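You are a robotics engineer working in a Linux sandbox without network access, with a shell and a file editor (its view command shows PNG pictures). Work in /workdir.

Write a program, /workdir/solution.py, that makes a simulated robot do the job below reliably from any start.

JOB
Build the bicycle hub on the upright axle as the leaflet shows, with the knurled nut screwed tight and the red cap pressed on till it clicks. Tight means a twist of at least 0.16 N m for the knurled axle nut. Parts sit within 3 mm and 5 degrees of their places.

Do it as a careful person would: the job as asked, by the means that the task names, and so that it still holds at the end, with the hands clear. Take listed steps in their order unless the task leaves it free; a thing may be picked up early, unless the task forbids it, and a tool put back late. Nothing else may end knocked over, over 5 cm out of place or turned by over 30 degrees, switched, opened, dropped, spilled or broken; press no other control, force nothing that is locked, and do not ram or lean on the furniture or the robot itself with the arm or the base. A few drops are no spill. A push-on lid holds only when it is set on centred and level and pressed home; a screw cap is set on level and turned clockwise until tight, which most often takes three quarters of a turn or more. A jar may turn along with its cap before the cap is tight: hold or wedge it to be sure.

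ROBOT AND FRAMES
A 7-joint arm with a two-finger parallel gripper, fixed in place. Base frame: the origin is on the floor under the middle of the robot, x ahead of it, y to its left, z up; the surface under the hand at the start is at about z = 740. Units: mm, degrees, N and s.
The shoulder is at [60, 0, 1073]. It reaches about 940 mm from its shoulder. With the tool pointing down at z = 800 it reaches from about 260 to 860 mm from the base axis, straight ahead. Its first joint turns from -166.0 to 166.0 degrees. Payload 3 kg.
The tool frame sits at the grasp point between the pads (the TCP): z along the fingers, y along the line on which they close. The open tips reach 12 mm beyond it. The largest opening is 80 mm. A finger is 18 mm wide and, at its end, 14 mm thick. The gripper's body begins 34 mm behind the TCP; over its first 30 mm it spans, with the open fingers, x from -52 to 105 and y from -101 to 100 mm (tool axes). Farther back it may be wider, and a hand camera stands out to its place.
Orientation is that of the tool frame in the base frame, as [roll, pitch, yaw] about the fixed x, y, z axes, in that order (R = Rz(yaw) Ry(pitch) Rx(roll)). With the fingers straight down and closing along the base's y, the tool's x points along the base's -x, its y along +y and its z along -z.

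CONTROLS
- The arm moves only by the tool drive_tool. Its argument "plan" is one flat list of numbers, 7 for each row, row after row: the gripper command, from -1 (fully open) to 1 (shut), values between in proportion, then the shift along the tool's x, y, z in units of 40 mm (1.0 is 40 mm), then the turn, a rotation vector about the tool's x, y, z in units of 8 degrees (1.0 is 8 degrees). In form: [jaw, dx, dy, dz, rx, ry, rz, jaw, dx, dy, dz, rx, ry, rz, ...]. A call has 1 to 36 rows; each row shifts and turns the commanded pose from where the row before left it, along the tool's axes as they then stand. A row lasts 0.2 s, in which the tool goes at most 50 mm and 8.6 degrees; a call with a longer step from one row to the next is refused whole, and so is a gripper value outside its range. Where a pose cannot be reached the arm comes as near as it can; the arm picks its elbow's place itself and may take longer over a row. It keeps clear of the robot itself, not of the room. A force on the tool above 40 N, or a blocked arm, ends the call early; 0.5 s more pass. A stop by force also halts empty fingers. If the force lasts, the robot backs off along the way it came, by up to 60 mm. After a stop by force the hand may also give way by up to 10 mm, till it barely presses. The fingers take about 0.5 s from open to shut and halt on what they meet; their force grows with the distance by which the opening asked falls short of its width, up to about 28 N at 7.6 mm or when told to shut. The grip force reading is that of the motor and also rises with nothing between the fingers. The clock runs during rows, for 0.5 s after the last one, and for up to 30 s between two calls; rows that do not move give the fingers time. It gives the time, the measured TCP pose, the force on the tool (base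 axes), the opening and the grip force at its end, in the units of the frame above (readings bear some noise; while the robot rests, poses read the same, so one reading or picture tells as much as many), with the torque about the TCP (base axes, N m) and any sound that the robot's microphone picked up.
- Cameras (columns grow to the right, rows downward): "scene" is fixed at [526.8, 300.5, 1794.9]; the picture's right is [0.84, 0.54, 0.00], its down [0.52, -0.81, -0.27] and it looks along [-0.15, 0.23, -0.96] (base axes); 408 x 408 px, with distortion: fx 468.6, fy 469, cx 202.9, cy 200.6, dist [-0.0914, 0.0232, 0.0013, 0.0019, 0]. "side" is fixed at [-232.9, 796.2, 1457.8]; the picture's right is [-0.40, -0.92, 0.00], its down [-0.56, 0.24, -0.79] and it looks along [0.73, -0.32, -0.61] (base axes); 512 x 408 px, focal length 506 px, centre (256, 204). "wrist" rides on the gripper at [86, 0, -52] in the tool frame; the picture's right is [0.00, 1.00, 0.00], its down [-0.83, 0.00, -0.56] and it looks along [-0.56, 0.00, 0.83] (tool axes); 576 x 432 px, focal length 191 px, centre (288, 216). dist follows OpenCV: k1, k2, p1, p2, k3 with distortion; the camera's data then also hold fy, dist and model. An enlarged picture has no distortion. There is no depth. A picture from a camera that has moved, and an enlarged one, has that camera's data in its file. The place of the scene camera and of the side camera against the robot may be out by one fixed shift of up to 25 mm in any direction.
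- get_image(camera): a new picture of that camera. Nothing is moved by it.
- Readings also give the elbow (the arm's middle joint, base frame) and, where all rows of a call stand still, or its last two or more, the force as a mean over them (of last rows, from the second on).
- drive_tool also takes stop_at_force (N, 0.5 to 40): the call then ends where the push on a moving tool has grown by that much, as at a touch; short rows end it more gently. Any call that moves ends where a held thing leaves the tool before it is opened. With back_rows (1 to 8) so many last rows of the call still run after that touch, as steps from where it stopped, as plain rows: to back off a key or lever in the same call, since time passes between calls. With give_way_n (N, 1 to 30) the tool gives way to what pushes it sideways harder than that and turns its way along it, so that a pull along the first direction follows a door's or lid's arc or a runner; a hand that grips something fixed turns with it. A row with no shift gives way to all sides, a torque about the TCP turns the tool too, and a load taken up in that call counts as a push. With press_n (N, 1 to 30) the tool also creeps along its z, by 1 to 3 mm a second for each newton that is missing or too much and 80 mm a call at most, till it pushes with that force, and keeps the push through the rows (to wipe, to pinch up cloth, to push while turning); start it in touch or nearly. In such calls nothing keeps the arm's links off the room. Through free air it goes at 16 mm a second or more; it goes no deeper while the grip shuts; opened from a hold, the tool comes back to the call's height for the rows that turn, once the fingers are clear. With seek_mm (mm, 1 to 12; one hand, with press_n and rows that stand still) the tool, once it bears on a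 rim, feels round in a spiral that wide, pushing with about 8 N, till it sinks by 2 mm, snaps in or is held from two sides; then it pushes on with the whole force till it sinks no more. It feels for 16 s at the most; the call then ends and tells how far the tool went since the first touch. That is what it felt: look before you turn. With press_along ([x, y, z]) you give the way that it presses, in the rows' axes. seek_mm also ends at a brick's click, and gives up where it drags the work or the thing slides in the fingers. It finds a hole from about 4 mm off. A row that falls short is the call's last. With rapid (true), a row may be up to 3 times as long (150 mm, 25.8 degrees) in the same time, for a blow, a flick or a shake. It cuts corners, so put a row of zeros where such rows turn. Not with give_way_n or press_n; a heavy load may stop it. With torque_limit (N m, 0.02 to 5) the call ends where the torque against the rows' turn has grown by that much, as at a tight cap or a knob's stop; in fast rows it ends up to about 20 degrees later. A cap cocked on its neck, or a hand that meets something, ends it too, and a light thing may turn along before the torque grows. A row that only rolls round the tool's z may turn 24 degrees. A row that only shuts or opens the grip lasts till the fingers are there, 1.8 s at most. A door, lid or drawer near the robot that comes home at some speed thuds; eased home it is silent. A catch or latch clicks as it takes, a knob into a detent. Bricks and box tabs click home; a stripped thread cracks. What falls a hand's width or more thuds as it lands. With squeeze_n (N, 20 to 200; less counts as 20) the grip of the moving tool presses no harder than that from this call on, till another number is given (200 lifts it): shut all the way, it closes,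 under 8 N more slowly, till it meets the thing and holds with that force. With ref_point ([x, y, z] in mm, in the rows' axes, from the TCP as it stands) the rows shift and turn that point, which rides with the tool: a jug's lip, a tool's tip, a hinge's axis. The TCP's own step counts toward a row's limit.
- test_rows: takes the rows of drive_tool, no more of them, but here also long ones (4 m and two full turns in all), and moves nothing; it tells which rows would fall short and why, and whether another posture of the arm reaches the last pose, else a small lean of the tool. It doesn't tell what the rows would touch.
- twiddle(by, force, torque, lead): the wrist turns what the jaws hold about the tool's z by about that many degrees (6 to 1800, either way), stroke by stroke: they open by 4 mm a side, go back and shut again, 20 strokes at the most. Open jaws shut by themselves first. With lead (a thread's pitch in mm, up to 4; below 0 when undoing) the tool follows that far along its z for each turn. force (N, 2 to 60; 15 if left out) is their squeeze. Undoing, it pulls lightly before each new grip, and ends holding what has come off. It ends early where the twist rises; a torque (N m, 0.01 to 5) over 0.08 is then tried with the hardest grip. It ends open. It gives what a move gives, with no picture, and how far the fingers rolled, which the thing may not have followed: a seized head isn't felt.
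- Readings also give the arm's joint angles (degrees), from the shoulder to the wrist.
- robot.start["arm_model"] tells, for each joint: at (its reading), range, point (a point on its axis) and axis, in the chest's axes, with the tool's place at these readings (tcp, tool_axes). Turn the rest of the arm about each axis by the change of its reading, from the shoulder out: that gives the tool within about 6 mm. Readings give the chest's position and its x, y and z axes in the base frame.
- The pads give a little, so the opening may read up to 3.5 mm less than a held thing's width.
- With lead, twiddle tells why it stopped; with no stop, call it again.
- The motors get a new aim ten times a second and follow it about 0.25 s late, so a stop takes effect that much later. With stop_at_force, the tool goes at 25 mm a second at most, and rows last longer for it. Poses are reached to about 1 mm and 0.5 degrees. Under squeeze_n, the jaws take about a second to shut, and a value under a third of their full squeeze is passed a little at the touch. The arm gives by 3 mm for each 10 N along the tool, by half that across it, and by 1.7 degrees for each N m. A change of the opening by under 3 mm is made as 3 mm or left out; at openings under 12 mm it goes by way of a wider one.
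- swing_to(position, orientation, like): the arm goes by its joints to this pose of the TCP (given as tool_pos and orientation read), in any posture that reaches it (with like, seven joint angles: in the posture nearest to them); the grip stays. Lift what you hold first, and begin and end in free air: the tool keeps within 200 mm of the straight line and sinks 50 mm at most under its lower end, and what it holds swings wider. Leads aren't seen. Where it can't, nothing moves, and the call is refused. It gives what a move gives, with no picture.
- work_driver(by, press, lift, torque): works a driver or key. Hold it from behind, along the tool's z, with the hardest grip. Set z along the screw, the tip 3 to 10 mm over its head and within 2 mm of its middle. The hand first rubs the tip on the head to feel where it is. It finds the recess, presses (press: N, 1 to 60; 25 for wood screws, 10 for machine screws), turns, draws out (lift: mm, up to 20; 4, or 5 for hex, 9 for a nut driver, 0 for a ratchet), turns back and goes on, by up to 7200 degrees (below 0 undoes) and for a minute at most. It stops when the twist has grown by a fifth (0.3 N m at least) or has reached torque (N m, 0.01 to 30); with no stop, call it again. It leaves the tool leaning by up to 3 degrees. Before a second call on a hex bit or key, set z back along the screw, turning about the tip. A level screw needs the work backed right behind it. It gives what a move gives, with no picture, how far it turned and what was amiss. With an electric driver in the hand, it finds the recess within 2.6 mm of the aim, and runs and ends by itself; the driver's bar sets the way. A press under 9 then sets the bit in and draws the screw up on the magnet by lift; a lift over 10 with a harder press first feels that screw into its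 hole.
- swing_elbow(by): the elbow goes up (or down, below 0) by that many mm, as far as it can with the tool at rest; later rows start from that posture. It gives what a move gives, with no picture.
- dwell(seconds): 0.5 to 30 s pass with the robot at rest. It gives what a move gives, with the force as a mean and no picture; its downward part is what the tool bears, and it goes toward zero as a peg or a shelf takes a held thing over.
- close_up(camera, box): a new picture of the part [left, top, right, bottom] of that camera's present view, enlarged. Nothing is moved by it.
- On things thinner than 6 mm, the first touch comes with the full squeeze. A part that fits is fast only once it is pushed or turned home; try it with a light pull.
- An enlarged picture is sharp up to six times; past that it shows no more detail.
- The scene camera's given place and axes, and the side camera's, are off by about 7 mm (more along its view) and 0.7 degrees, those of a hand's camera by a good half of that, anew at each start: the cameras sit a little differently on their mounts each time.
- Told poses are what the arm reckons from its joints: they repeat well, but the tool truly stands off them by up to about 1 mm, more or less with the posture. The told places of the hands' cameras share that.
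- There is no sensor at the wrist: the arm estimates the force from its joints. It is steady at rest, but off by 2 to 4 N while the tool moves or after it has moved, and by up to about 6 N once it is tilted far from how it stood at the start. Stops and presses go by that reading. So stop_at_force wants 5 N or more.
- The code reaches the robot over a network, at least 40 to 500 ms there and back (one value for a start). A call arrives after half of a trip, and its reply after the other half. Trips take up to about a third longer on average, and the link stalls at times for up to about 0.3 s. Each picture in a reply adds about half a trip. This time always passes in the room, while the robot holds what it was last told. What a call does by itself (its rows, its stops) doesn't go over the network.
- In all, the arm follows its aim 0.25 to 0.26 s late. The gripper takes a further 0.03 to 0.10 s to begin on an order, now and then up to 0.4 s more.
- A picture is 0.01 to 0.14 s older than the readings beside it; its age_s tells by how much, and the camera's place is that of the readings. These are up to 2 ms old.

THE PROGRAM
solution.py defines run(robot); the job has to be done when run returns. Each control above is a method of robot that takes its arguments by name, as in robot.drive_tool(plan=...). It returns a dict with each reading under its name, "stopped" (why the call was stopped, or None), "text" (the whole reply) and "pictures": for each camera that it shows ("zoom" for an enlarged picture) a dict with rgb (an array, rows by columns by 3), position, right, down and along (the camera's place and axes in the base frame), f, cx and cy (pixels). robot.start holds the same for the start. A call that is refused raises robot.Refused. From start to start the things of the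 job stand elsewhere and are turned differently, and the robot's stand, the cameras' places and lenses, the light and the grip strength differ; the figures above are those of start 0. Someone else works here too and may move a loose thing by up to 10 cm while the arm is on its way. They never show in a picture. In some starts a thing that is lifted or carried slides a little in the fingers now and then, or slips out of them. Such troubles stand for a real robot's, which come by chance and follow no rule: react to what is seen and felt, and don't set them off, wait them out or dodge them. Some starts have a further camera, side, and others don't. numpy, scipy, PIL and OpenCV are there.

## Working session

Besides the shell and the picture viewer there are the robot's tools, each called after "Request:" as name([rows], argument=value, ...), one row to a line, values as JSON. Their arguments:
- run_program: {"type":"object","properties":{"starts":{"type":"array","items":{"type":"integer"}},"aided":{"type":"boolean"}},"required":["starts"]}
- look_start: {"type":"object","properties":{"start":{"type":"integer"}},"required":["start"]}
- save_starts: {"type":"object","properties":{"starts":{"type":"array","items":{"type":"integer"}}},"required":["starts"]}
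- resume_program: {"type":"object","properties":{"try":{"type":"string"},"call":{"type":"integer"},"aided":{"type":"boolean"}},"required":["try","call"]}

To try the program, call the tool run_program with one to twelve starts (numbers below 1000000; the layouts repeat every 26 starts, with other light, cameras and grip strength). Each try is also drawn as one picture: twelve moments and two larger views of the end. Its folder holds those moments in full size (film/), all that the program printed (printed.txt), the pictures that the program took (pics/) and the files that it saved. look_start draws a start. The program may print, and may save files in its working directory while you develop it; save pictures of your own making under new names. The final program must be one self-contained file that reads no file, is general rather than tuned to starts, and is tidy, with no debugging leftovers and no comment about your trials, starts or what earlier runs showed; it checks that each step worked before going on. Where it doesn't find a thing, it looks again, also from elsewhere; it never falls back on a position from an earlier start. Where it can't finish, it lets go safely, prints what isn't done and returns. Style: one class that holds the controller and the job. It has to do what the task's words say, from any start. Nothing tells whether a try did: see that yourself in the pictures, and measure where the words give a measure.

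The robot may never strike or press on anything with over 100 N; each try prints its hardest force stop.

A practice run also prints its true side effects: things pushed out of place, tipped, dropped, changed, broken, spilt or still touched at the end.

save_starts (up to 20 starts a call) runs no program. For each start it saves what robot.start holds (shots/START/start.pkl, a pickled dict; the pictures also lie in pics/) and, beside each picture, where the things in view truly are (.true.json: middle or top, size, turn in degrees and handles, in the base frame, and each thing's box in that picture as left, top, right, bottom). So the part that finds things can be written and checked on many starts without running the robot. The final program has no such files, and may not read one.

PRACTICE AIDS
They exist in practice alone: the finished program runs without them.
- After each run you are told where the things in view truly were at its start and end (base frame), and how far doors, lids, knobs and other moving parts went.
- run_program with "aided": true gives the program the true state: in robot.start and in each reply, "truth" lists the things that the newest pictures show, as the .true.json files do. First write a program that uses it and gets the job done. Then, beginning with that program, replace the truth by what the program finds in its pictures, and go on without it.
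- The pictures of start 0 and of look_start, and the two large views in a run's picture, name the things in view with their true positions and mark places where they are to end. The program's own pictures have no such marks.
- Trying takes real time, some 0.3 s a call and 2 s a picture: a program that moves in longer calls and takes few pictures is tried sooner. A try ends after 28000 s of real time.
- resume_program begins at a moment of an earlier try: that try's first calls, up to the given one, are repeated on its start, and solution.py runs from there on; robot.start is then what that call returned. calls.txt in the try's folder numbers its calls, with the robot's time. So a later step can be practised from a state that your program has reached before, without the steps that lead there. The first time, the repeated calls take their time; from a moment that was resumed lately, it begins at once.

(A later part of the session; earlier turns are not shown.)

View /workdir/dev/a.png

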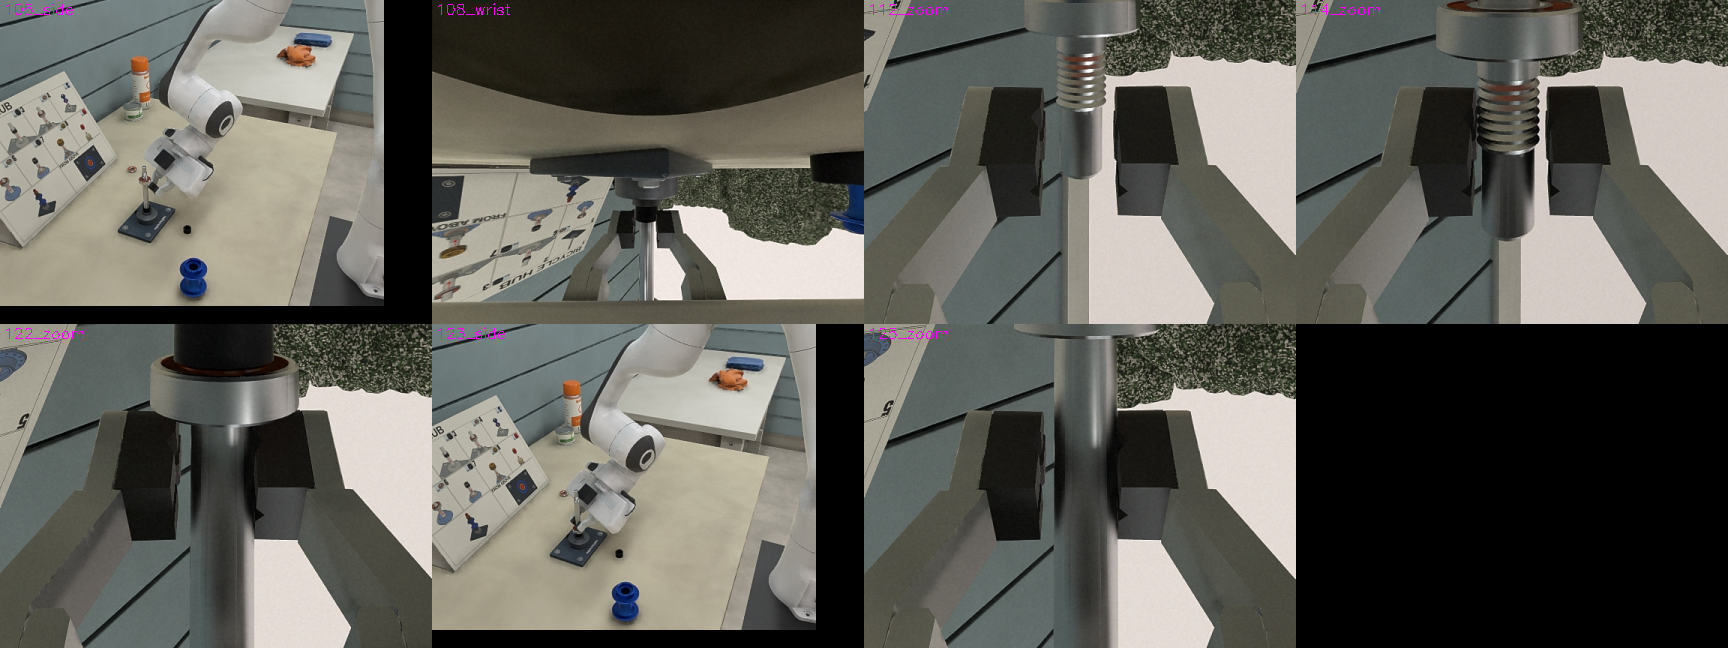

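```bash
cd /workdir; ls; ls dev runs; cat dev/core.py
```

```text
dev
pics
runs
shots
solution.py
start0
dev:
a.png
b.png
ba.py
base.py
cal.pkl
cams.py
core.py
devlog.py
lib.py
ls.py
m_scene0.png
m_scene1.png
m_scene2.png
m_side0.png
m_side1.png
m_side2.png
m_wrist0.png
m_wrist1.png
m_wrist2.png
mont.py
tip0.png
tip13.png
tip2.png
tip5.png
tip6.png
tip7.png
vis1.py
vis2.py
vis3.py

runs:
003_start3
004_start1
005_start0
005_start13
005_start2
005_start5
005_start6
005_start7
006_start13
007_start13
008_start13
import numpy as np, cv2
from itertools import permutations
from scipy.optimize import least_squares
from scipy.spatial.transform import Rotation

UP = np.array([0.0, 0.0, 1.0])
SHOULDER = np.array([60.0, 0.0, 1073.0])
BOLTS = np.array([[-31, -51], [-31, 51], [31, 51], [31, -51]], float)
WASHER_TOP = 11.3
AXLE_TOP = 165.5

def wrap(a): return (a + 180.0) % 360.0 - 180.0
def turn2(deg):
    a = np.radians(deg); return np.array([[np.cos(a), -np.sin(a)], [np.sin(a), np.cos(a)]])
def way(deg): return np.array([np.cos(np.radians(deg)), np.sin(np.radians(deg)), 0.0])
def bearing_of(p): return np.degrees(np.arctan2(p[1] - SHOULDER[1], p[0] - SHOULDER[0]))
def at(p, z): return np.array([p[0], p[1], z], float)
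def attitude(heading, lean=0.0):
    return Rotation.from_euler('ZY', [heading, 180.0 - lean], degrees=True).as_matrix()
def project(pic, points):
    d = np.asarray(points, float) - pic['position']
    z = np.maximum(d @ pic['along'], 1e-3)
    x, y = d @ pic['right'] / z, d @ pic['down'] / z
    if 'dist' in pic:
        k1, k2, p1, p2, k3 = pic['dist']; r2 = np.minimum(x * x + y * y, 4.0)
        k = 1 + r2 * (k1 + r2 * (k2 + r2 * k3))
        x, y = x * k + 2 * p1 * x * y + p2 * (r2 + 2 * x * x), y * k + p1 * (r2 + 2 * y * y) + 2 * p2 * x * y
    return np.stack([pic['cx'] + pic['f'] * x, pic['cy'] + pic.get('fy', pic['f']) * y], -1)
def pixels_per_mm(pic, point): return pic['f'] / max((point - pic['position']) @ pic['along'], 1.0)
def sample(image, uv):
    uv = (np.clip(uv, -1e4, 1e4) - 0.5).astype(np.float32)
    return cv2.remap(image, uv[..., 0], uv[..., 1], cv2.INTER_LINEAR, borderMode=cv2.BORDER_REPLICATE)
def inside(pic, uv, margin=0):
    h, w = pic['rgb'].shape[:2]
    return (uv[..., 0] > margin) & (uv[..., 0] < w - margin) & (uv[..., 1] > margin) & (uv[..., 1] < h - margin)
def remounted(pic, mount):
    axes = np.stack([pic['right'], pic['down'], pic['along']], 1) @ Rotation.from_rotvec(np.radians(mount[3:])).as_matrix()
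    return dict(pic, position=pic['position'] + pic['tool_axes'] @ mount[:3], right=axes[:, 0], down=axes[:, 1], along=axes[:, 2])
def lightness(pic): return np.log(pic['rgb'].astype(np.float32)[..., :2].mean(2) + 20)
def top_view(pic, image, centre, half, res, z):
    xs = centre[0] + np.arange(-half[0], half[0] + res, res); ys = centre[1] + np.arange(-half[1], half[1] + res, res)
    uv = project(pic, np.stack(np.broadcast_arrays(xs[:, None], ys[None, :], z), -1))
    return sample(image, uv), inside(pic, uv, 2), xs, ys
def find_plate(pic, centre, half, res, z=751.0):
    grey, seen, xs, ys = top_view(pic, lightness(pic), centre, half, res, z)
    g = np.arange(-int(13 / res), int(13 / res) + 1) * res
    gx, gy = np.meshgrid(g, g); r, a = np.hypot(gx, gy), np.arctan2(gy, gx)
    def mean(m): return cv2.filter2D(grey, -1, (m / m.sum()).astype(np.float32))
    spot = seen * (mean(r < 5) - np.max([mean((r > 8.5) & (r < 11.5) & (np.cos(a - k * np.pi / 3) > 0.8)) for k in range(6)], 0))
    i, j = np.nonzero((spot > 0.08) & (spot >= cv2.dilate(spot, np.ones((int(12 / res),) * 2))))
    order = np.argsort(-spot[i, j])[:60]; i, j = i[order], j[order]
    spots, strength = np.stack([xs[i], ys[j]], 1), spot[i, j]
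    face = np.array([[a, b] for a in (-16, 0, 16) for b in (-56, -44, 44, 56)])
    rim = np.array([[a, b] for a in (-30, 0, 30) for b in (-78, 78)] + [[a, b] for a in (-58, 58) for b in (-50, -25, 25, 50)])
    best, found = 0.0, None
    for m, n in permutations(range(len(spots)), 2):
        d = spots[n] - spots[m]
        size = np.hypot(*d) / 102
        if abs(size - 1) > 0.09: continue
        yaw = np.degrees(np.arctan2(-d[0], d[1])); axes = turn2(yaw) * size
        mid = (spots[m] + spots[n]) / 2 + axes @ [31, 0]
        gap = np.linalg.norm((mid + BOLTS @ axes.T)[:, None] - spots, axis=2)
        hit = gap.min(1) < 6
        score = strength[gap.argmin(1)][hit].sum()
        if hit.sum() < 3 or score <= best: continue
        face_level, rim_level = (sample(grey, ((mid + q @ axes.T - [xs[0], ys[0]]) / res + 0.5)[None, :, ::-1]) for q in (face, rim))
        if np.median(rim_level) - np.percentile(face_level, 75) > 0.3:
            yaw = bearing_of(mid) + (yaw - bearing_of(mid) + 90) % 180 - 90
            best, found = score, (mid, yaw, mid + size * BOLTS @ turn2(yaw).T)
    return found
def circle(centre, radius, axis=UP, count=60):
    e1 = np.cross(axis, [0.6, 0.8, 0.01]); e1 /= np.linalg.norm(e1)
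    a = np.linspace(0, 2 * np.pi, count, endpoint=False)[:, None]
    out = np.cos(a) * e1 + np.sin(a) * np.cross(axis, e1)
    return centre + radius * out, out
def find_edges(pic, image, points, outward, reach):
    uv = project(pic, points)
    t = np.roll(uv, -1, 0) - np.roll(uv, 1, 0); n = np.stack([t[:, 1], -t[:, 0]], 1)
    n *= (np.sign((n * (project(pic, points + 0.1 * outward) - uv)).sum(1)) / np.linalg.norm(n, axis=1))[:, None]
    s = np.arange(-reach - 1.5, reach + 1.6, 0.5)
    line = sample(image, uv[:, None] + s[None, :, None] * n[:, None])
    fall = line[:, :-4] - line[:, 4:]
    i, k = np.arange(len(uv)), np.clip(fall.argmax(1), 1, fall.shape[1] - 2)
    a, b, c = fall[i, k - 1], fall[i, k], fall[i, k + 1]
    shift = s[k + 2] + 0.5 * np.clip(0.5 * (a - c) / np.minimum(a - 2 * b + c, -1e-6), -1, 1)
    return uv + shift[:, None] * n, n, b * inside(pic, uv, 3)
def fit_washer(pic, image, centre):
    scale = pixels_per_mm(pic, centre)
    x = np.array([*centre[:2], 7.0])
    def ring(x): return circle(at(x, centre[2]), x[2])
    for reach in (3.5, 1.5, 0.8):
        edge, n, strength = find_edges(pic, image, *ring(x), max(2, reach * scale))
        ok = strength > max(0.4 * np.percentile(strength, 75), 0.04)
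        if ok.sum() < 30: return None
        fit = least_squares(lambda x: np.r_[((project(pic, ring(x)[0]) - edge) * n).sum(1)[ok] / scale, x[2] - 7], x, loss='cauchy', f_scale=0.15 * reach)
        x = fit.x
    if (np.abs(fit.fun) < 0.25).sum() < 46 or abs(x[2] - 7) > 0.7: return None
    return project(pic, at(x, centre[2]))
def find_washers(pic, guesses, z):
    image = cv2.GaussianBlur(lightness(pic), (0, 0), 0.8)
    found = [(k, fit_washer(pic, image, at(g, z))) for k, g in enumerate(guesses)]
    return [(k, uv) for k, uv in found if uv is not None]

class Core:
    def __init__(self, robot):
        self.robot = robot
        self.jaw = -1.0
        self.mount = np.zeros(6)
        self.note(robot.start)
        self.lens = self.in_tool_frame(robot.start['pictures']['wrist'])
    def in_tool_frame(self, pic):
        out = dict(pic, position=self.axes.T @ (pic['position'] - self.pos), tool_axes=np.eye(3))
        out.update({k: self.axes.T @ pic[k] for k in ('right', 'down', 'along')})
        return out
    def note(self, reply):
        self.reply = reply
        self.pos = np.array(reply['tool_pos'], float)
        self.axes = Rotation.from_euler('xyz', reply['orientation'], degrees=True).as_matrix()
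        self.width = reply['width']
        return reply
    def call(self, name, **args):
        return self.note(getattr(self.robot, name)(**args))
    @property
    def heading(self): return np.degrees(np.arctan2(-self.axes[0, 1], self.axes[1, 1]))
    @property
    def lean(self): return np.degrees(np.arctan2(self.axes[:, 2] @ way(self.heading), -self.axes[2, 2]))
    def drive(self, rows, **options):
        for i in range(0, len(rows), 36):
            reply = self.call('drive_tool', plan=[float(v) for row in rows[i:i + 36] for v in row], **options)
            if reply['stopped']: break
        return reply
    def still(self, count): return [[self.jaw, 0, 0, 0, 0, 0, 0]] * count
    def rows_through(self, poses, step=40.0):
        rows, pos, axes = [], self.pos, self.axes
        heading, lean, wrist = self.heading, self.lean, self.reply['joint angles'][6]
        for goal, goal_heading, goal_lean in poses:
            wrist += bearing_of(goal) - bearing_of(pos)
            turn = wrap(goal_heading - heading)
            if not -207 < wrist - turn < 117 and abs(turn) > 20:
                turn -= 360 * np.sign(turn)
            count = max(1, int(np.ceil(max(np.linalg.norm(goal - pos) / step, np.hypot(turn, goal_lean - lean) / 7.5))))
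            shift = (goal - pos) / count
            for k in range(1, count + 1):
                after = attitude(heading + turn * k / count, lean + (goal_lean - lean) * k / count)
                rows.append([self.jaw, *(axes.T @ shift / 40), *(Rotation.from_matrix(axes.T @ after).as_rotvec(degrees=True) / 8)])
                axes = after
            pos, heading, lean, wrist = goal, goal_heading, goal_lean, wrist - turn
        return rows
    def move(self, *poses, step=40.0, rest=0, **options):
        return self.drive(self.rows_through(poses, step) + self.still(rest), **options)
    def settle(self, pos, heading, lean=0.0, tolerance=0.3):
        for _ in range(5):
            if np.linalg.norm((pos - self.pos) * [1, 1, 0.5]) < tolerance and abs(self.lean - lean) < 0.5: break
            self.move((pos, heading, lean), rest=1)
    def set_jaws(self, width, rows=3, **options):
        self.jaw = 1 - width / 40
        return self.drive(self.still(rows), **options)
    def snap(self, camera='wrist'):
        pic = self.robot.get_image(camera=camera)['pictures'][camera]
        return remounted(dict(pic, tool_axes=self.axes), self.mount) if camera == 'wrist' else pic
    def zoom(self, point, span, raw=False):
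        lens = remounted(self.lens, self.mount)
        local = self.axes.T @ (point - self.pos)
        half = np.clip(span * pixels_per_mm(lens, local), 48, 280) * np.array([1, 0.75])
        mid = np.clip(project(lens, local), half, [576, 432] - half)
        pic = self.robot.close_up(camera='wrist', box=[float(v) for v in (*(mid - half), *(mid + half))])['pictures']['zoom']
        pic = dict(pic, tool_axes=self.axes)
        return pic if raw else remounted(pic, self.mount)
    def calibrate(self):
        mid, yaw, _ = find_plate(self.robot.start['pictures']['scene'], (550, 0), (550, 900), 1.5)
        x = np.r_[np.zeros(6), mid, 740 + WASHER_TOP, yaw]
        sights = []
        def misfit(x):
            out = [x[:3] / 6, x[3:6] / 0.4, [(x[8] - 740 - WASHER_TOP) / 1.0]]
            for pic, washers in sights:
                pic = remounted(pic, x[:6])
                for k, uv in washers:
                    point = at(x[6:8] + turn2(x[9]) @ BOLTS[k], x[8])
                    out.append((project(pic, point) - uv) / pixels_per_mm(pic, point) / 0.15)
            return np.concatenate(out)
        for back, z, turn, lean in ((60, 1020, 0, 0), (0, 955, -80, 0), (0, 955, 0, 20), (0, 955, 90, 0), (0, 955, 45, -15), (0, 940, 0, 0)):
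            self.move((at(x[6:8], z) - back * way(x[9]), x[9] + turn, lean), rest=2)
            raw = self.zoom(x[6:9], 95, raw=True)
            pic = remounted(raw, self.mount)
            plate = find_plate(pic, x[6:8], (110, 110), 1.0, x[8])
            if plate is None: continue
            sights.append((raw, find_washers(pic, plate[2], x[8])))
            fit = least_squares(misfit, x, loss='soft_l1'); x = fit.x
            self.mount = x[:6]
        self.table = x[8] - WASHER_TOP
        self.axle, self.facing = at(x[6:8], self.table + AXLE_TOP), x[9]
        print('cal', x.round(2), [len(w) for _, w in sights], np.std(fit.fun).round(2))
```

```bash
cd /workdir; cat dev/devlog.py; cat dev/mont.py; echo ------; sed -n '/^class Spy/,$p' solution.py | head -220
```

```text
import pickle as _pk
class Spy:
    """Development only: records every reply."""
    def __init__(s, robot):
        s._r=robot; s.start=robot.start; s.Refused=robot.Refused; s.f=open('trace.txt','w'); s.n=0; s.pics=[]; s.truth=robot.start.get('truth'); s.owner=None; s.old={}
    def say(s,*a):
        print('    #',*a,file=s.f); s.f.flush()
    def __getattr__(s,name):
        def fn(**k):
            r=getattr(s._r,name)(**k); s.n+=1
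            if r.get('truth'): s.truth=r['truth']
            opts={a:b for a,b in k.items() if a not in('plan','box')}
            if 'tool_pos' in r:
                extra=[l[:150] for l in r['text'].split('\n') if not l.startswith('stop') and l.split(':')[0] not in ('time','tool_pos','orientation','contact_force','mean force','moment','width','grasp_force','joint angles','elbow','chest position','chest axes',"joints allow a turn about the tool's z of")]
                print(s.n,name[:5],len(k.get('plan',[]))//7,opts or '','t',r['time'],r['tool_pos'],r['orientation'],'F',r['contact_force'],'Mz',r['moment'][2],'w',r['width'],r['grasp_force'],'q',[round(q) for q in r['joint angles']],(r['stopped'] or '')[:90],extra or '',file=s.f)
            else: print(s.n,name,opts,file=s.f)
            for t in r.get('truth') or []:
                key=(t['name'],tuple(t['centre']),t['tilt'])
                if key not in s.old and s.n>1: print('      truth',t['name'],t['centre'],'yaw',t['yaw'],'tilt',t['tilt'],t['foot_top_z'],file=s.f)
                s.old[key]=1
            for c,p in (r.get('pictures') or {}).items():
                o=s.owner
                s.pics.append(dict({a:b for a,b in p.items() if a!='rgb'},n=s.n,cam=k.get('camera'),kind=c,pos=o.pos,tool_axes=o.axes,mount=o.mount.copy(),width=o.width,truth=r.get('truth'),state={a:getattr(o,a) for a in ('axle','facing','table','leaflet','tag') if hasattr(o,a)}))
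            s.f.flush()
            return r
        return fn
    def close(s): _pk.dump(s.pics,open('pics.pkl','wb'))
import cv2,sys,numpy as np,os
def mont(files,out,cols=3,scale=1.0,label=True):
    ims=[cv2.imread(f) if isinstance(f,str) else f for f in files]
    ims=[cv2.resize(i,None,fx=scale,fy=scale,interpolation=cv2.INTER_CUBIC if scale>1 else cv2.INTER_AREA) for i in ims]
    h=max(i.shape[0] for i in ims); w=max(i.shape[1] for i in ims)
    rows=(len(ims)+cols-1)//cols
    M=np.zeros((rows*h,cols*w,3),np.uint8)
    for k,i in enumerate(ims):
        i=i.copy()
        if label and isinstance(files[k],str): cv2.putText(i,os.path.basename(files[k])[:-4],(3,14),0,0.5,(255,0,255),1)
        M[k//cols*h:k//cols*h+i.shape[0],k%cols*w:k%cols*w+i.shape[1]]=i
    cv2.imwrite(out,M)
if __name__=='__main__':
    mont(sys.argv[4:],sys.argv[1],int(sys.argv[2]),float(sys.argv[3]))
------
class Spy:
    """Development only: records every reply."""
    def __init__(s, robot):
        s._r=robot; s.start=robot.start; s.Refused=robot.Refused; s.f=open('trace.txt','w'); s.n=0; s.pics=[]; s.truth=robot.start.get('truth'); s.owner=None; s.old={}
    def say(s,*a):
        print('    #',*a,file=s.f); s.f.flush()
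    def __getattr__(s,name):
        def fn(**k):
            r=getattr(s._r,name)(**k); s.n+=1
            if r.get('truth'): s.truth=r['truth']
            opts={a:b for a,b in k.items() if a not in('plan','box')}
            if 'tool_pos' in r:
                extra=[l[:150] for l in r['text'].split('\n') if not l.startswith('stop') and l.split(':')[0] not in ('time','tool_pos','orientation','contact_force','mean force','moment','width','grasp_force','joint angles','elbow','chest position','chest axes',"joints allow a turn about the tool's z of")]
                print(s.n,name[:5],len(k.get('plan',[]))//7,opts or '','t',r['time'],r['tool_pos'],r['orientation'],'F',r['contact_force'],'Mz',r['moment'][2],'w',r['width'],r['grasp_force'],'q',[round(q) for q in r['joint angles']],(r['stopped'] or '')[:90],extra or '',file=s.f)
            else: print(s.n,name,opts,file=s.f)
            for t in r.get('truth') or []:
                key=(t['name'],tuple(t['centre']),t['tilt'])
                if key not in s.old and s.n>1: print('      truth',t['name'],t['centre'],'yaw',t['yaw'],'tilt',t['tilt'],t['foot_top_z'],file=s.f)
                s.old[key]=1
            for c,p in (r.get('pictures') or {}).items():
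                o=s.owner
                s.pics.append(dict({a:b for a,b in p.items() if a!='rgb'},n=s.n,cam=k.get('camera'),kind=c,pos=o.pos,tool_axes=o.axes,mount=o.mount.copy(),width=o.width,truth=r.get('truth'),state={a:getattr(o,a) for a in ('axle','facing','table','leaflet','tag') if hasattr(o,a)}))
            s.f.flush()
            return r
        return fn
    def close(s): _pk.dump(s.pics,open('pics.pkl','wb'))
def run(robot):
    spy=Spy(robot); b=Core.__new__(Core); b.robot=spy; b.jaw=1; b.mount=np.array([.28,.75,1.79,.15,.44,.04]); spy.owner=b
    b.note(robot.start); p=robot.get_image(camera='wrist')['pictures']['wrist']; b.lens=b.in_tool_frame(p)
    try: job(b,spy)
    finally: spy.close()
def job(b,spy):
    A=np.array([570,80.3,905.5]); h=0
    b.set_jaws(14)
    spy.say('box bottom')
    b.move((at(A,960)-46*way(0),0,0),(at(A,875)-46*way(0),0,0),rest=2)
    b.move((at(A,830)-46*way(0),0,0),step=1.5,stop_at_force=5)
    b.move((at(A,900)-70*way(0),0,0),(at(A,835)-70*way(0),0,0),rest=2)
    spy.say('box side')
    b.move((at(A,835)-45*way(0),0,0),step=1,stop_at_force=5)
    b.move((at(A,835)-70*way(0),0,0),(at(A,960)-70*way(0),0,0))
    spy.say('camera low')
    hd=60
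    P=np.array([640,10,0.])
    b.move((at(P,960),hd,0),(at(P,960),hd,53),rest=2)
    b.move((at(A,960)-30*way(hd),hd,53),(at(A,830)-30*way(hd),hd,53),rest=2); spy.get_image(camera='side')
    b.move((at(A,780)-30*way(hd),hd,53),step=1.5,stop_at_force=6); b.snap()
    b.move((at(A,895)-30*way(hd),hd,53),rest=2)
    spy.say('push')
    R=attitude(hd,53); off=R@[9,0,9.5]
    b.set_jaws(16)
    b.move((at(A,875)-off-25*way(hd),hd,53),rest=1); b.zoom(b.pos,40)
    b.move((at(A,875)-off,hd,53),step=4,stop_at_force=6,rest=1); b.zoom(b.pos,40)
    for z in (860,840,820,800,785):
        b.move((at(A,z)-off,hd,53),step=3,stop_at_force=34,rest=2)
    b.zoom(b.pos,40); spy.get_image(camera='side')
    b.move((b.pos+[0,0,15],hd,53),rest=2); b.zoom(b.pos,40)
```

```bash
cd /workdir; ls shots/0 shots/0/pics; cat shots/0/pics/000_scene.true.json | head -c 3500; echo; cat dev/lib.py; cat runs/008_start13/trace.txt | cut -c1-260
```

```text
shots/0:
pics
start.pkl

shots/0/pics:
000_scene.json
000_scene.png
000_scene.true.json
000_side.json
000_side.png
000_side.true.json
000_wrist.json
000_wrist.png
000_wrist.true.json
{"time_s": 0.0, "things": [{"name": "axle spacer", "centre": [353.0, 704.0, 746.0], "size": [18.0, 18.0, 13.0], "yaw": 56.0, "tilt": 0, "foot_top_z": [740.0, 753.0], "box": [237, 152, 245, 162]}, {"name": "sealed bearing", "centre": [581.0, 537.0, 744.0], "size": [27.0, 27.0, 8.0], "yaw": 19.0, "tilt": 0, "foot_top_z": [740.0, 748.0], "box": [282, 261, 295, 273]}, {"name": "hub shell", "centre": [240.0, 681.0, 776.0], "size": [52.0, 52.0, 72.0], "yaw": 52.0, "tilt": 0, "foot_top_z": [740.0, 812.0], "box": [184, 121, 208, 151]}, {"name": "sealed bearing", "centre": [782.0, 487.0, 744.0], "size": [27.0, 27.0, 8.0], "yaw": 139.0, "tilt": 0, "foot_top_z": [740.0, 748.0], "box":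 [349, 329, 362, 342]}, {"name": "axle spacer", "centre": [499.0, 387.0, 746.0], "size": [18.0, 18.0, 13.0], "yaw": -140.0, "tilt": 0, "foot_top_z": [740.0, 753.0], "box": [218, 299, 227, 308]}, {"name": "knurled axle nut", "centre": [357.0, 578.0, 746.0], "size": [27.0, 27.0, 12.0], "yaw": -21.0, "tilt": 0, "foot_top_z": [740.0, 752.0], "box": [208, 194, 220, 207]}, {"name": "axle end cap", "centre": [566.0, 315.0, 747.0], "size": [19.0, 19.0, 15.0], "yaw": -123.0, "tilt": 0, "foot_top_z": [740.0, 755.0], "box": [227, 345, 236, 354]}]}
import numpy as np, cv2, pickle
from scipy.spatial.transform import Rotation as Ro
np.set_printoptions(precision=2,suppress=True,linewidth=200)
def down(yaw,lean=0.0):
    """camera side (tool x) points toward heading yaw+180; lean tips the fingers toward heading yaw"""
    return (Ro.from_euler('z',yaw,degrees=True)*Ro.from_euler('y',180-lean,degrees=True)).as_matrix()
class Bot:
    def __init__(s,robot):
        s.r=robot; s.take(robot.start); s.jaw=-1; s.log=[]
    def take(s,r):
        if 'tool_pos' in r:
            s.last=r; s.p=np.array(r['tool_pos']); s.R=Ro.from_euler('xyz',r['orientation'],degrees=True).as_matrix()
        return r
    def show(s,tag=''):
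        r=s.last
        print(tag,r['time'],r['tool_pos'],r['orientation'],'F',r['contact_force'],r.get('mean force'),'M',r['moment'],'w',r['width'],r['grasp_force'],'q',r['joint angles'],r['stopped'],[l for l in r['text'].split('\n') if l.split(':')[0] not in ('time','tool_pos','orientation','contact_force','mean force','moment','width','grasp_force','joint angles','elbow','chest position','chest axes',"joints allow a turn about the tool's z of")])
    def rows(s,p,R,step=40,turn=8,p0=None,R0=None):
        p0=s.p if p0 is None else p0; R0=s.R if R0 is None else R0
        p=np.array(p,float); rv=Ro.from_matrix(R0.T@R).as_rotvec()
        n=max(1,int(np.ceil(max(np.linalg.norm(p-p0)/step,np.degrees(np.linalg.norm(rv))/turn))))
        out=[]
        for i in range(n):
            Ri=R0@Ro.from_rotvec(rv*i/n).as_matrix()
            out.append([s.jaw,*(Ri.T@(p-p0)/n/40),*(np.degrees(rv)/n/8)])
        return out
    def drive(s,rows,**k):
        for i in range(0,len(rows),36):
            r=s.take(s.r.drive_tool(plan=[float(x) for row in rows[i:i+36] for x in row],**k))
            if r['stopped']: break
        return r
    def move(s,p,R=None,step=40,turn=8,hold=0,**k):
        return s.drive(s.rows(p,s.R if R is None else R,step,turn)+[[s.jaw,0,0,0,0,0,0]]*hold,**k)
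    def grip(s,w,n=3,**k):
        s.jaw=1-w/40
        return s.drive([[s.jaw,0,0,0,0,0,0]]*n,**k)
    def pic(s,cam='wrist',tag=''):
        r=s.r.get_image(camera=cam); P=r['pictures'][cam]; s.keep(P,r,tag); return P
    def keep(s,P,r,tag):
        s.log.append(dict(P,tag=tag,p=s.p,R=s.R,w=s.last['width'],truth=r.get('truth'),q=s.last['joint angles']))
    def zoom(s,box,cam='wrist',tag=''):
        r=s.r.close_up(camera=cam,box=[float(b) for b in box]); P=r['pictures']['zoom']; s.keep(P,r,tag); return P
    def zoomat(s,X,half=48,tag=''):
        c=s.p+s.R@[86.7,0,-51.5]; d=s.R.T@(np.array(X)-c)
        z=d@[-.5625,0,.8268]; u=288+191*d[1]/z; v=216+191*(d@[-.8268,0,-.5625])/z
        u=np.clip(u,half,576-half); v=np.clip(v,half*.75,432-half*.75)
        return s.zoom([u-half,v-half*.75,u+half,v+half*.75],tag=tag)
    def save(s): pickle.dump(s.log,open('log.pkl','wb'))
def proj(P,X):
    d=np.asarray(X,float)-P['position']; z=d@P['along']
    return np.stack([P['cx']+P['f']*(d@P['right'])/z,P['cy']+P['f']*(d@P['down'])/z],-1)
def ray(P,u,v):
    d=P['along']+(u-P['cx'])/P['f']*P['right']+(v-P['cy'])/P['f']*P['down']; return d/np.linalg.norm(d)
def onz(P,u,v,z):
    d=ray(P,u,v); return P['position']+d*(z-P['position'][2])/d[2]
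1 drive 3  t 119.1 [569.7, 80.2, 959.9] [179.9, -0.3, -180.0] F [-0.2, 0.4, -0.7] Mz 0.14 w 14.2 0.0 q [15, 3, -6, 132, 1, 45, 8]  
    # box bottom
2 drive 7  t 121.2 [524.0, 80.8, 874.5] [-179.9, 0.3, 180.0] F [-1.1, -0.5, 1.0] Mz -0.02 w 14.2 0.0 q [15, 7, -5, 143, 1, 29, 9]  
3 drive 30 {'stop_at_force': 5} t 125.0 [525.0, 80.7, 856.8] [179.7, 0.2, -180.0] F [-0.8, 0.6, 1.5] Mz 0.01 w 14.2 0.0 q [15, 10, -5, 143, 2, 26, 8] stopped in row 16: the force on the tool changed by as much as was asked; the commanded po 
4 drive 6  t 127.0 [499.6, 80.1, 834.7] [-179.6, -0.1, 180.0] F [-0.9, 0.4, 1.9] Mz 0.04 w 14.2 0.1 q [15, 11, -4, 147, 1, 22, 10]  
    # box side
5 drive 26 {'stop_at_force': 5} t 130.6 [511.7, 79.8, 834.8] [-180.0, -0.3, -180.0] F [-2.3, -0.4, 0.5] Mz -0.05 w 14.2 0.1 q [14, 12, -4, 145, 2, 23, 8] stopped in row 15: the force on the tool changed by as much as was asked; the commanded po 
6 drive 5  t 132.3 [499.5, 79.8, 960.3] [179.7, 0.1, -180.0] F [-1.5, -0.7, -1.6] Mz -0.12 w 14.2 0.1 q [14, -8, -4, 146, 0, 42, 11]  
    # camera low
7 drive 18  t 136.6 [639.8, 9.9, 959.4] [-179.9, 52.9, -120.0] F [-1.2, 1.7, -0.2] Mz -0.17 w 14.2 0.0 q [-12, 12, 3, 128, 77, 49, -128]  
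8 drive 9  t 139.1 [555.3, 54.9, 830.4] [-179.9, 52.9, -120.0] F [-2.6, 2.7, 1.3] Mz -0.24 w 14.2 0.1 q [-9, 20, 5, 139, 98, 45, -153]  
9 get_image {'camera': 'side'}
10 drive 34 {'stop_at_force': 6} t 146.3 [555.9, 54.8, 786.4] [-179.9, 52.8, -120.0] F [-1.7, 2.9, 2.7] Mz -0.08 w 14.2 0.0 q [-9, 27, 5, 136, 101, 45, -159] stopped in row 31: the force on the tool changed by as much as was asked; the commanded po 
11 get_image {'camera': 'wrist'}
12 drive 5  t 148.3 [554.1, 53.8, 894.9] [179.6, 53.2, -120.6] F [-2.6, 2.5, -1.9] Mz -0.16 w 14.2 0.0 q [-9, 9, 5, 142, 91, 45, -143]  
    # push
13 drive 3  t 149.6 [554.1, 53.8, 894.7] [179.6, 53.2, -120.6] F [-2.5, 2.5, -1.6] Mz -0.17 w 14.2 0.1 q [-9, 9, 5, 142, 91, 45, -143]  
14 drive 2  t 150.7 [556.9, 56.8, 888.1] [-179.7, 53.0, -119.5] F [-3.4, 2.4, 1.0] Mz -0.19 w 14.2 0.1 q [-9, 10, 5, 142, 92, 45, -144]  
15 close_up {'camera': 'wrist'}
16 drive 8 {'stop_at_force': 6} t 153.3 [568.2, 78.3, 888.7] [-179.7, 53.0, -119.5] F [-3.0, 0.4, 0.8] Mz -0.2 w 14.2 0.1 q [-7, 12, 7, 140, 94, 43, -143]  
17 close_up {'camera': 'wrist'}
18 drive 8 {'stop_at_force': 34} t 155.9 [570.3, 77.6, 881.2] [-179.9, 53.8, -120.1] F [-3.2, 2.2, 23.9] Mz -0.09 w 14.8 2.2 q [-7, 13, 7, 139, 96, 44, -145]  
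      truth sealed bearing [570.0, 80.0, 863.0] yaw 120.0 tilt 6 [857.0, 869.0]
19 drive 12 {'stop_at_force': 34} t 159.0 [570.4, 77.9, 853.2] [-179.7, 53.2, -119.9] F [2.6, 1.6, 25.2] Mz -0.08 w 15.1 2.5 q [-7, 17, 7, 138, 98, 43, -149]  
      truth sealed bearing [570.0, 80.0, 835.0] yaw 121.0 tilt 6 [829.0, 841.0]
20 drive 9 {'stop_at_force': 34} t 161.5 [569.3, 77.9, 832.9] [-179.5, 53.1, -119.8] F [3.7, 0.0, 23.9] Mz -0.22 w 15.4 3.7 q [-7, 20, 7, 137, 100, 43, -152]  
      truth sealed bearing [570.0, 80.0, 815.0] yaw 125.0 tilt 5 [809.0, 821.0]
21 drive 9 {'stop_at_force': 34} t 164.0 [569.0, 76.8, 813.4] [179.6, 52.6, -120.3] F [5.4, 1.4, 23.9] Mz -0.31 w 15.4 3.1 q [-7, 24, 6, 135, 100, 43, -154]  
      truth sealed bearing [570.0, 80.0, 795.0] yaw 126.0 tilt 4 [790.0, 800.0]
22 drive 8 {'stop_at_force': 34} t 165.7 [570.2, 77.7, 810.7] [-179.6, 53.4, -119.7] F [-2.9, 0.4, 4.5] Mz -0.15 w 14.2 0.0 q [-7, 24, 6, 135, 102, 44, -155] stopped in row 5: the force on the tool passed its limit at 46 N (the readings are from af 
      truth sealed bearing [570.0, 80.0, 792.0] yaw 125.0 tilt 0 [788.0, 796.0]
23 close_up {'camera': 'wrist'}
24 get_image {'camera': 'side'}
25 drive 3  t 167.6 [569.9, 77.7, 824.4] [-180.0, 52.9, -120.0] F [-2.5, 1.1, -0.7] Mz -0.13 w 14.2 0.1 q [-7, 22, 6, 136, 100, 43, -153]  
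      truth axle spacer [570.0, 80.0, 782.0] yaw 143.0 tilt 0 [775.0, 788.0]
26 close_up {'camera': 'wrist'}
```

View /workdir/dev/m_scene0.png

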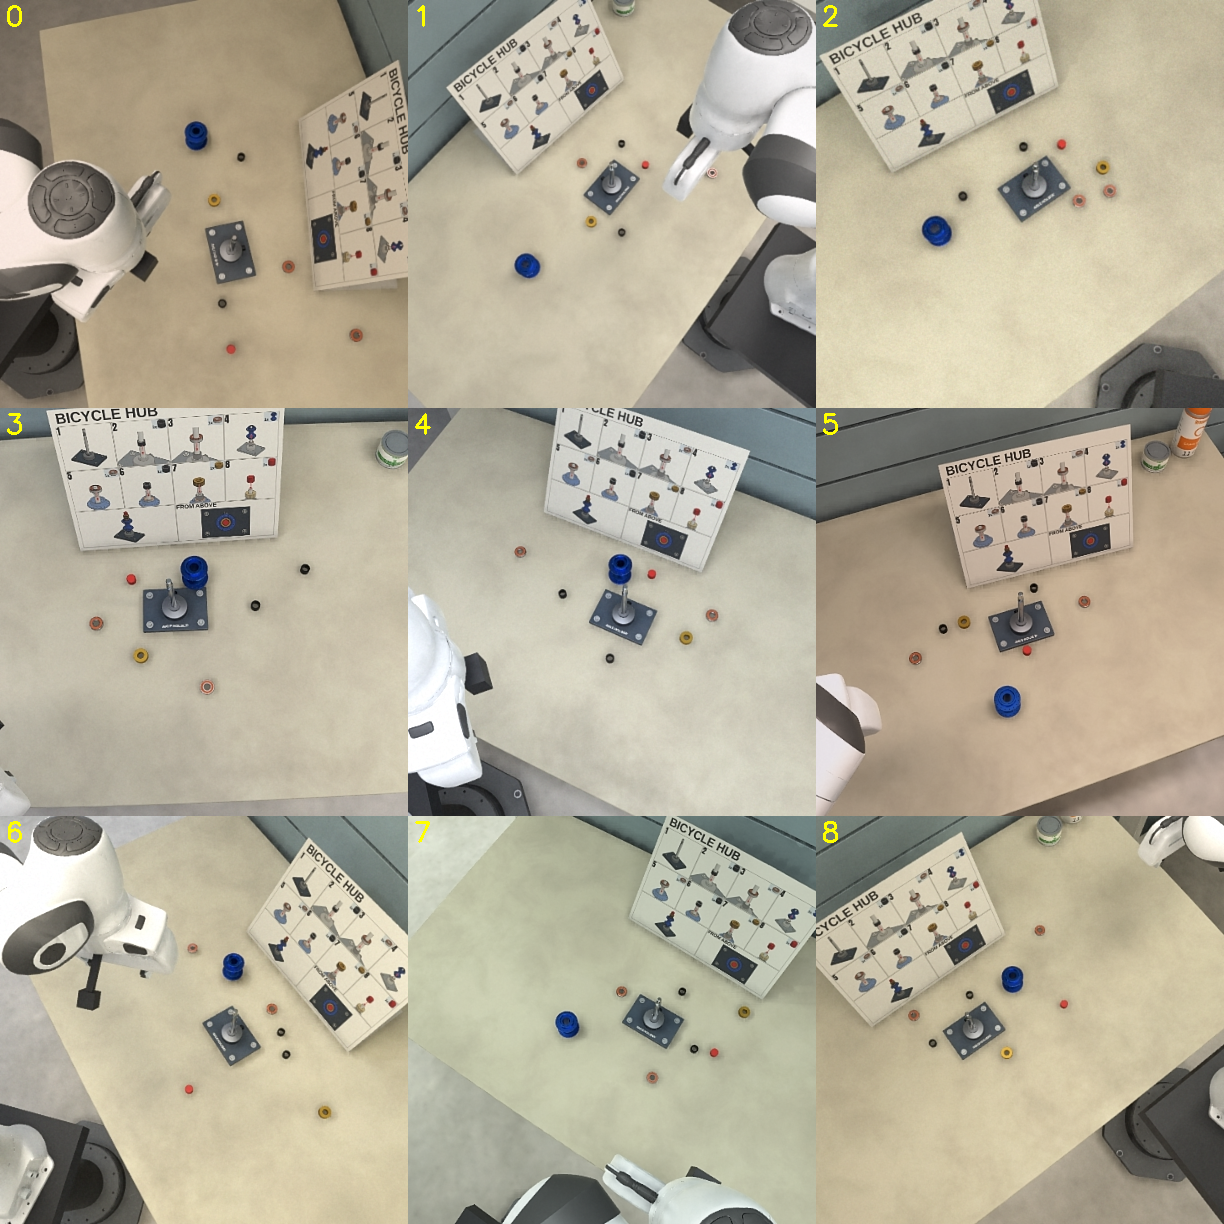

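```bash
cd /workdir; tail -5 runs/008_start13/calls.txt | cut -c1-200; python -c "
import json
for t in json.load(open('shots/13/pics/000_scene.true.json'))['things']: print(t)
"; ls runs/008_start13 runs/008_start13/pics
```

```text
95 165.7 s drive_tool
96 165.8 s close_up
97 166.2 s get_image
98 167.6 s drive_tool
99 167.8 s close_up
{'name': 'axle spacer', 'centre': [571.0, 181.0, 746.0], 'size': [18.0, 18.0, 13.0], 'yaw': 48.0, 'tilt': 0, 'foot_top_z': [740.0, 753.0], 'box': [180, 172, 187, 179]}
{'name': 'sealed bearing', 'centre': [714.0, 286.0, 744.0], 'size': [27.0, 27.0, 8.0], 'yaw': 123.0, 'tilt': 0, 'foot_top_z': [740.0, 748.0], 'box': [175, 109, 185, 119]}
{'name': 'hub shell', 'centre': [382.0, 223.0, 776.0], 'size': [52.0, 52.0, 72.0], 'yaw': -14.0, 'tilt': 0, 'foot_top_z': [740.0, 812.0], 'box': [116, 213, 141, 236]}
{'name': 'sealed bearing', 'centre': [728.0, -101.0, 744.0], 'size': [27.0, 27.0, 8.0], 'yaw': -121.0, 'tilt': 0, 'foot_top_z': [740.0, 748.0], 'box': [298, 178, 309, 189]}
{'name': 'axle spacer', 'centre': [466.0, 72.0, 746.0], 'size': [18.0, 18.0, 13.0], 'yaw': 106.0, 'tilt': 0, 'foot_top_z': [740.0, 753.0], 'box': [193, 226, 200, 234]}
{'name': 'knurled axle nut', 'centre': [524.0, -76.0, 746.0], 'size': [27.0, 27.0, 12.0], 'yaw': -148.0, 'tilt': 0, 'foot_top_z': [740.0, 752.0], 'box': [251, 237, 262, 248]}
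{'name': 'axle end cap', 'centre': [612.0, -159.0, 747.0], 'size': [19.0, 19.0, 15.0], 'yaw': -153.0, 'tilt': 0, 'foot_top_z': [740.0, 755.0], 'box': [297, 227, 305, 235]}
runs/008_start13:
calls.txt
film
film.png
pics
pics.pkl
printed.txt
solution.py
trace.txt

runs/008_start13/pics:
093_wrist.json
093_wrist.png
105_side.json
105_side.png
108_wrist.json
108_wrist.png
112_zoom.json
112_zoom.png
114_zoom.json
114_zoom.png
122_zoom.json
122_zoom.png
123_side.json
123_side.png
125_zoom.json
125_zoom.png
```

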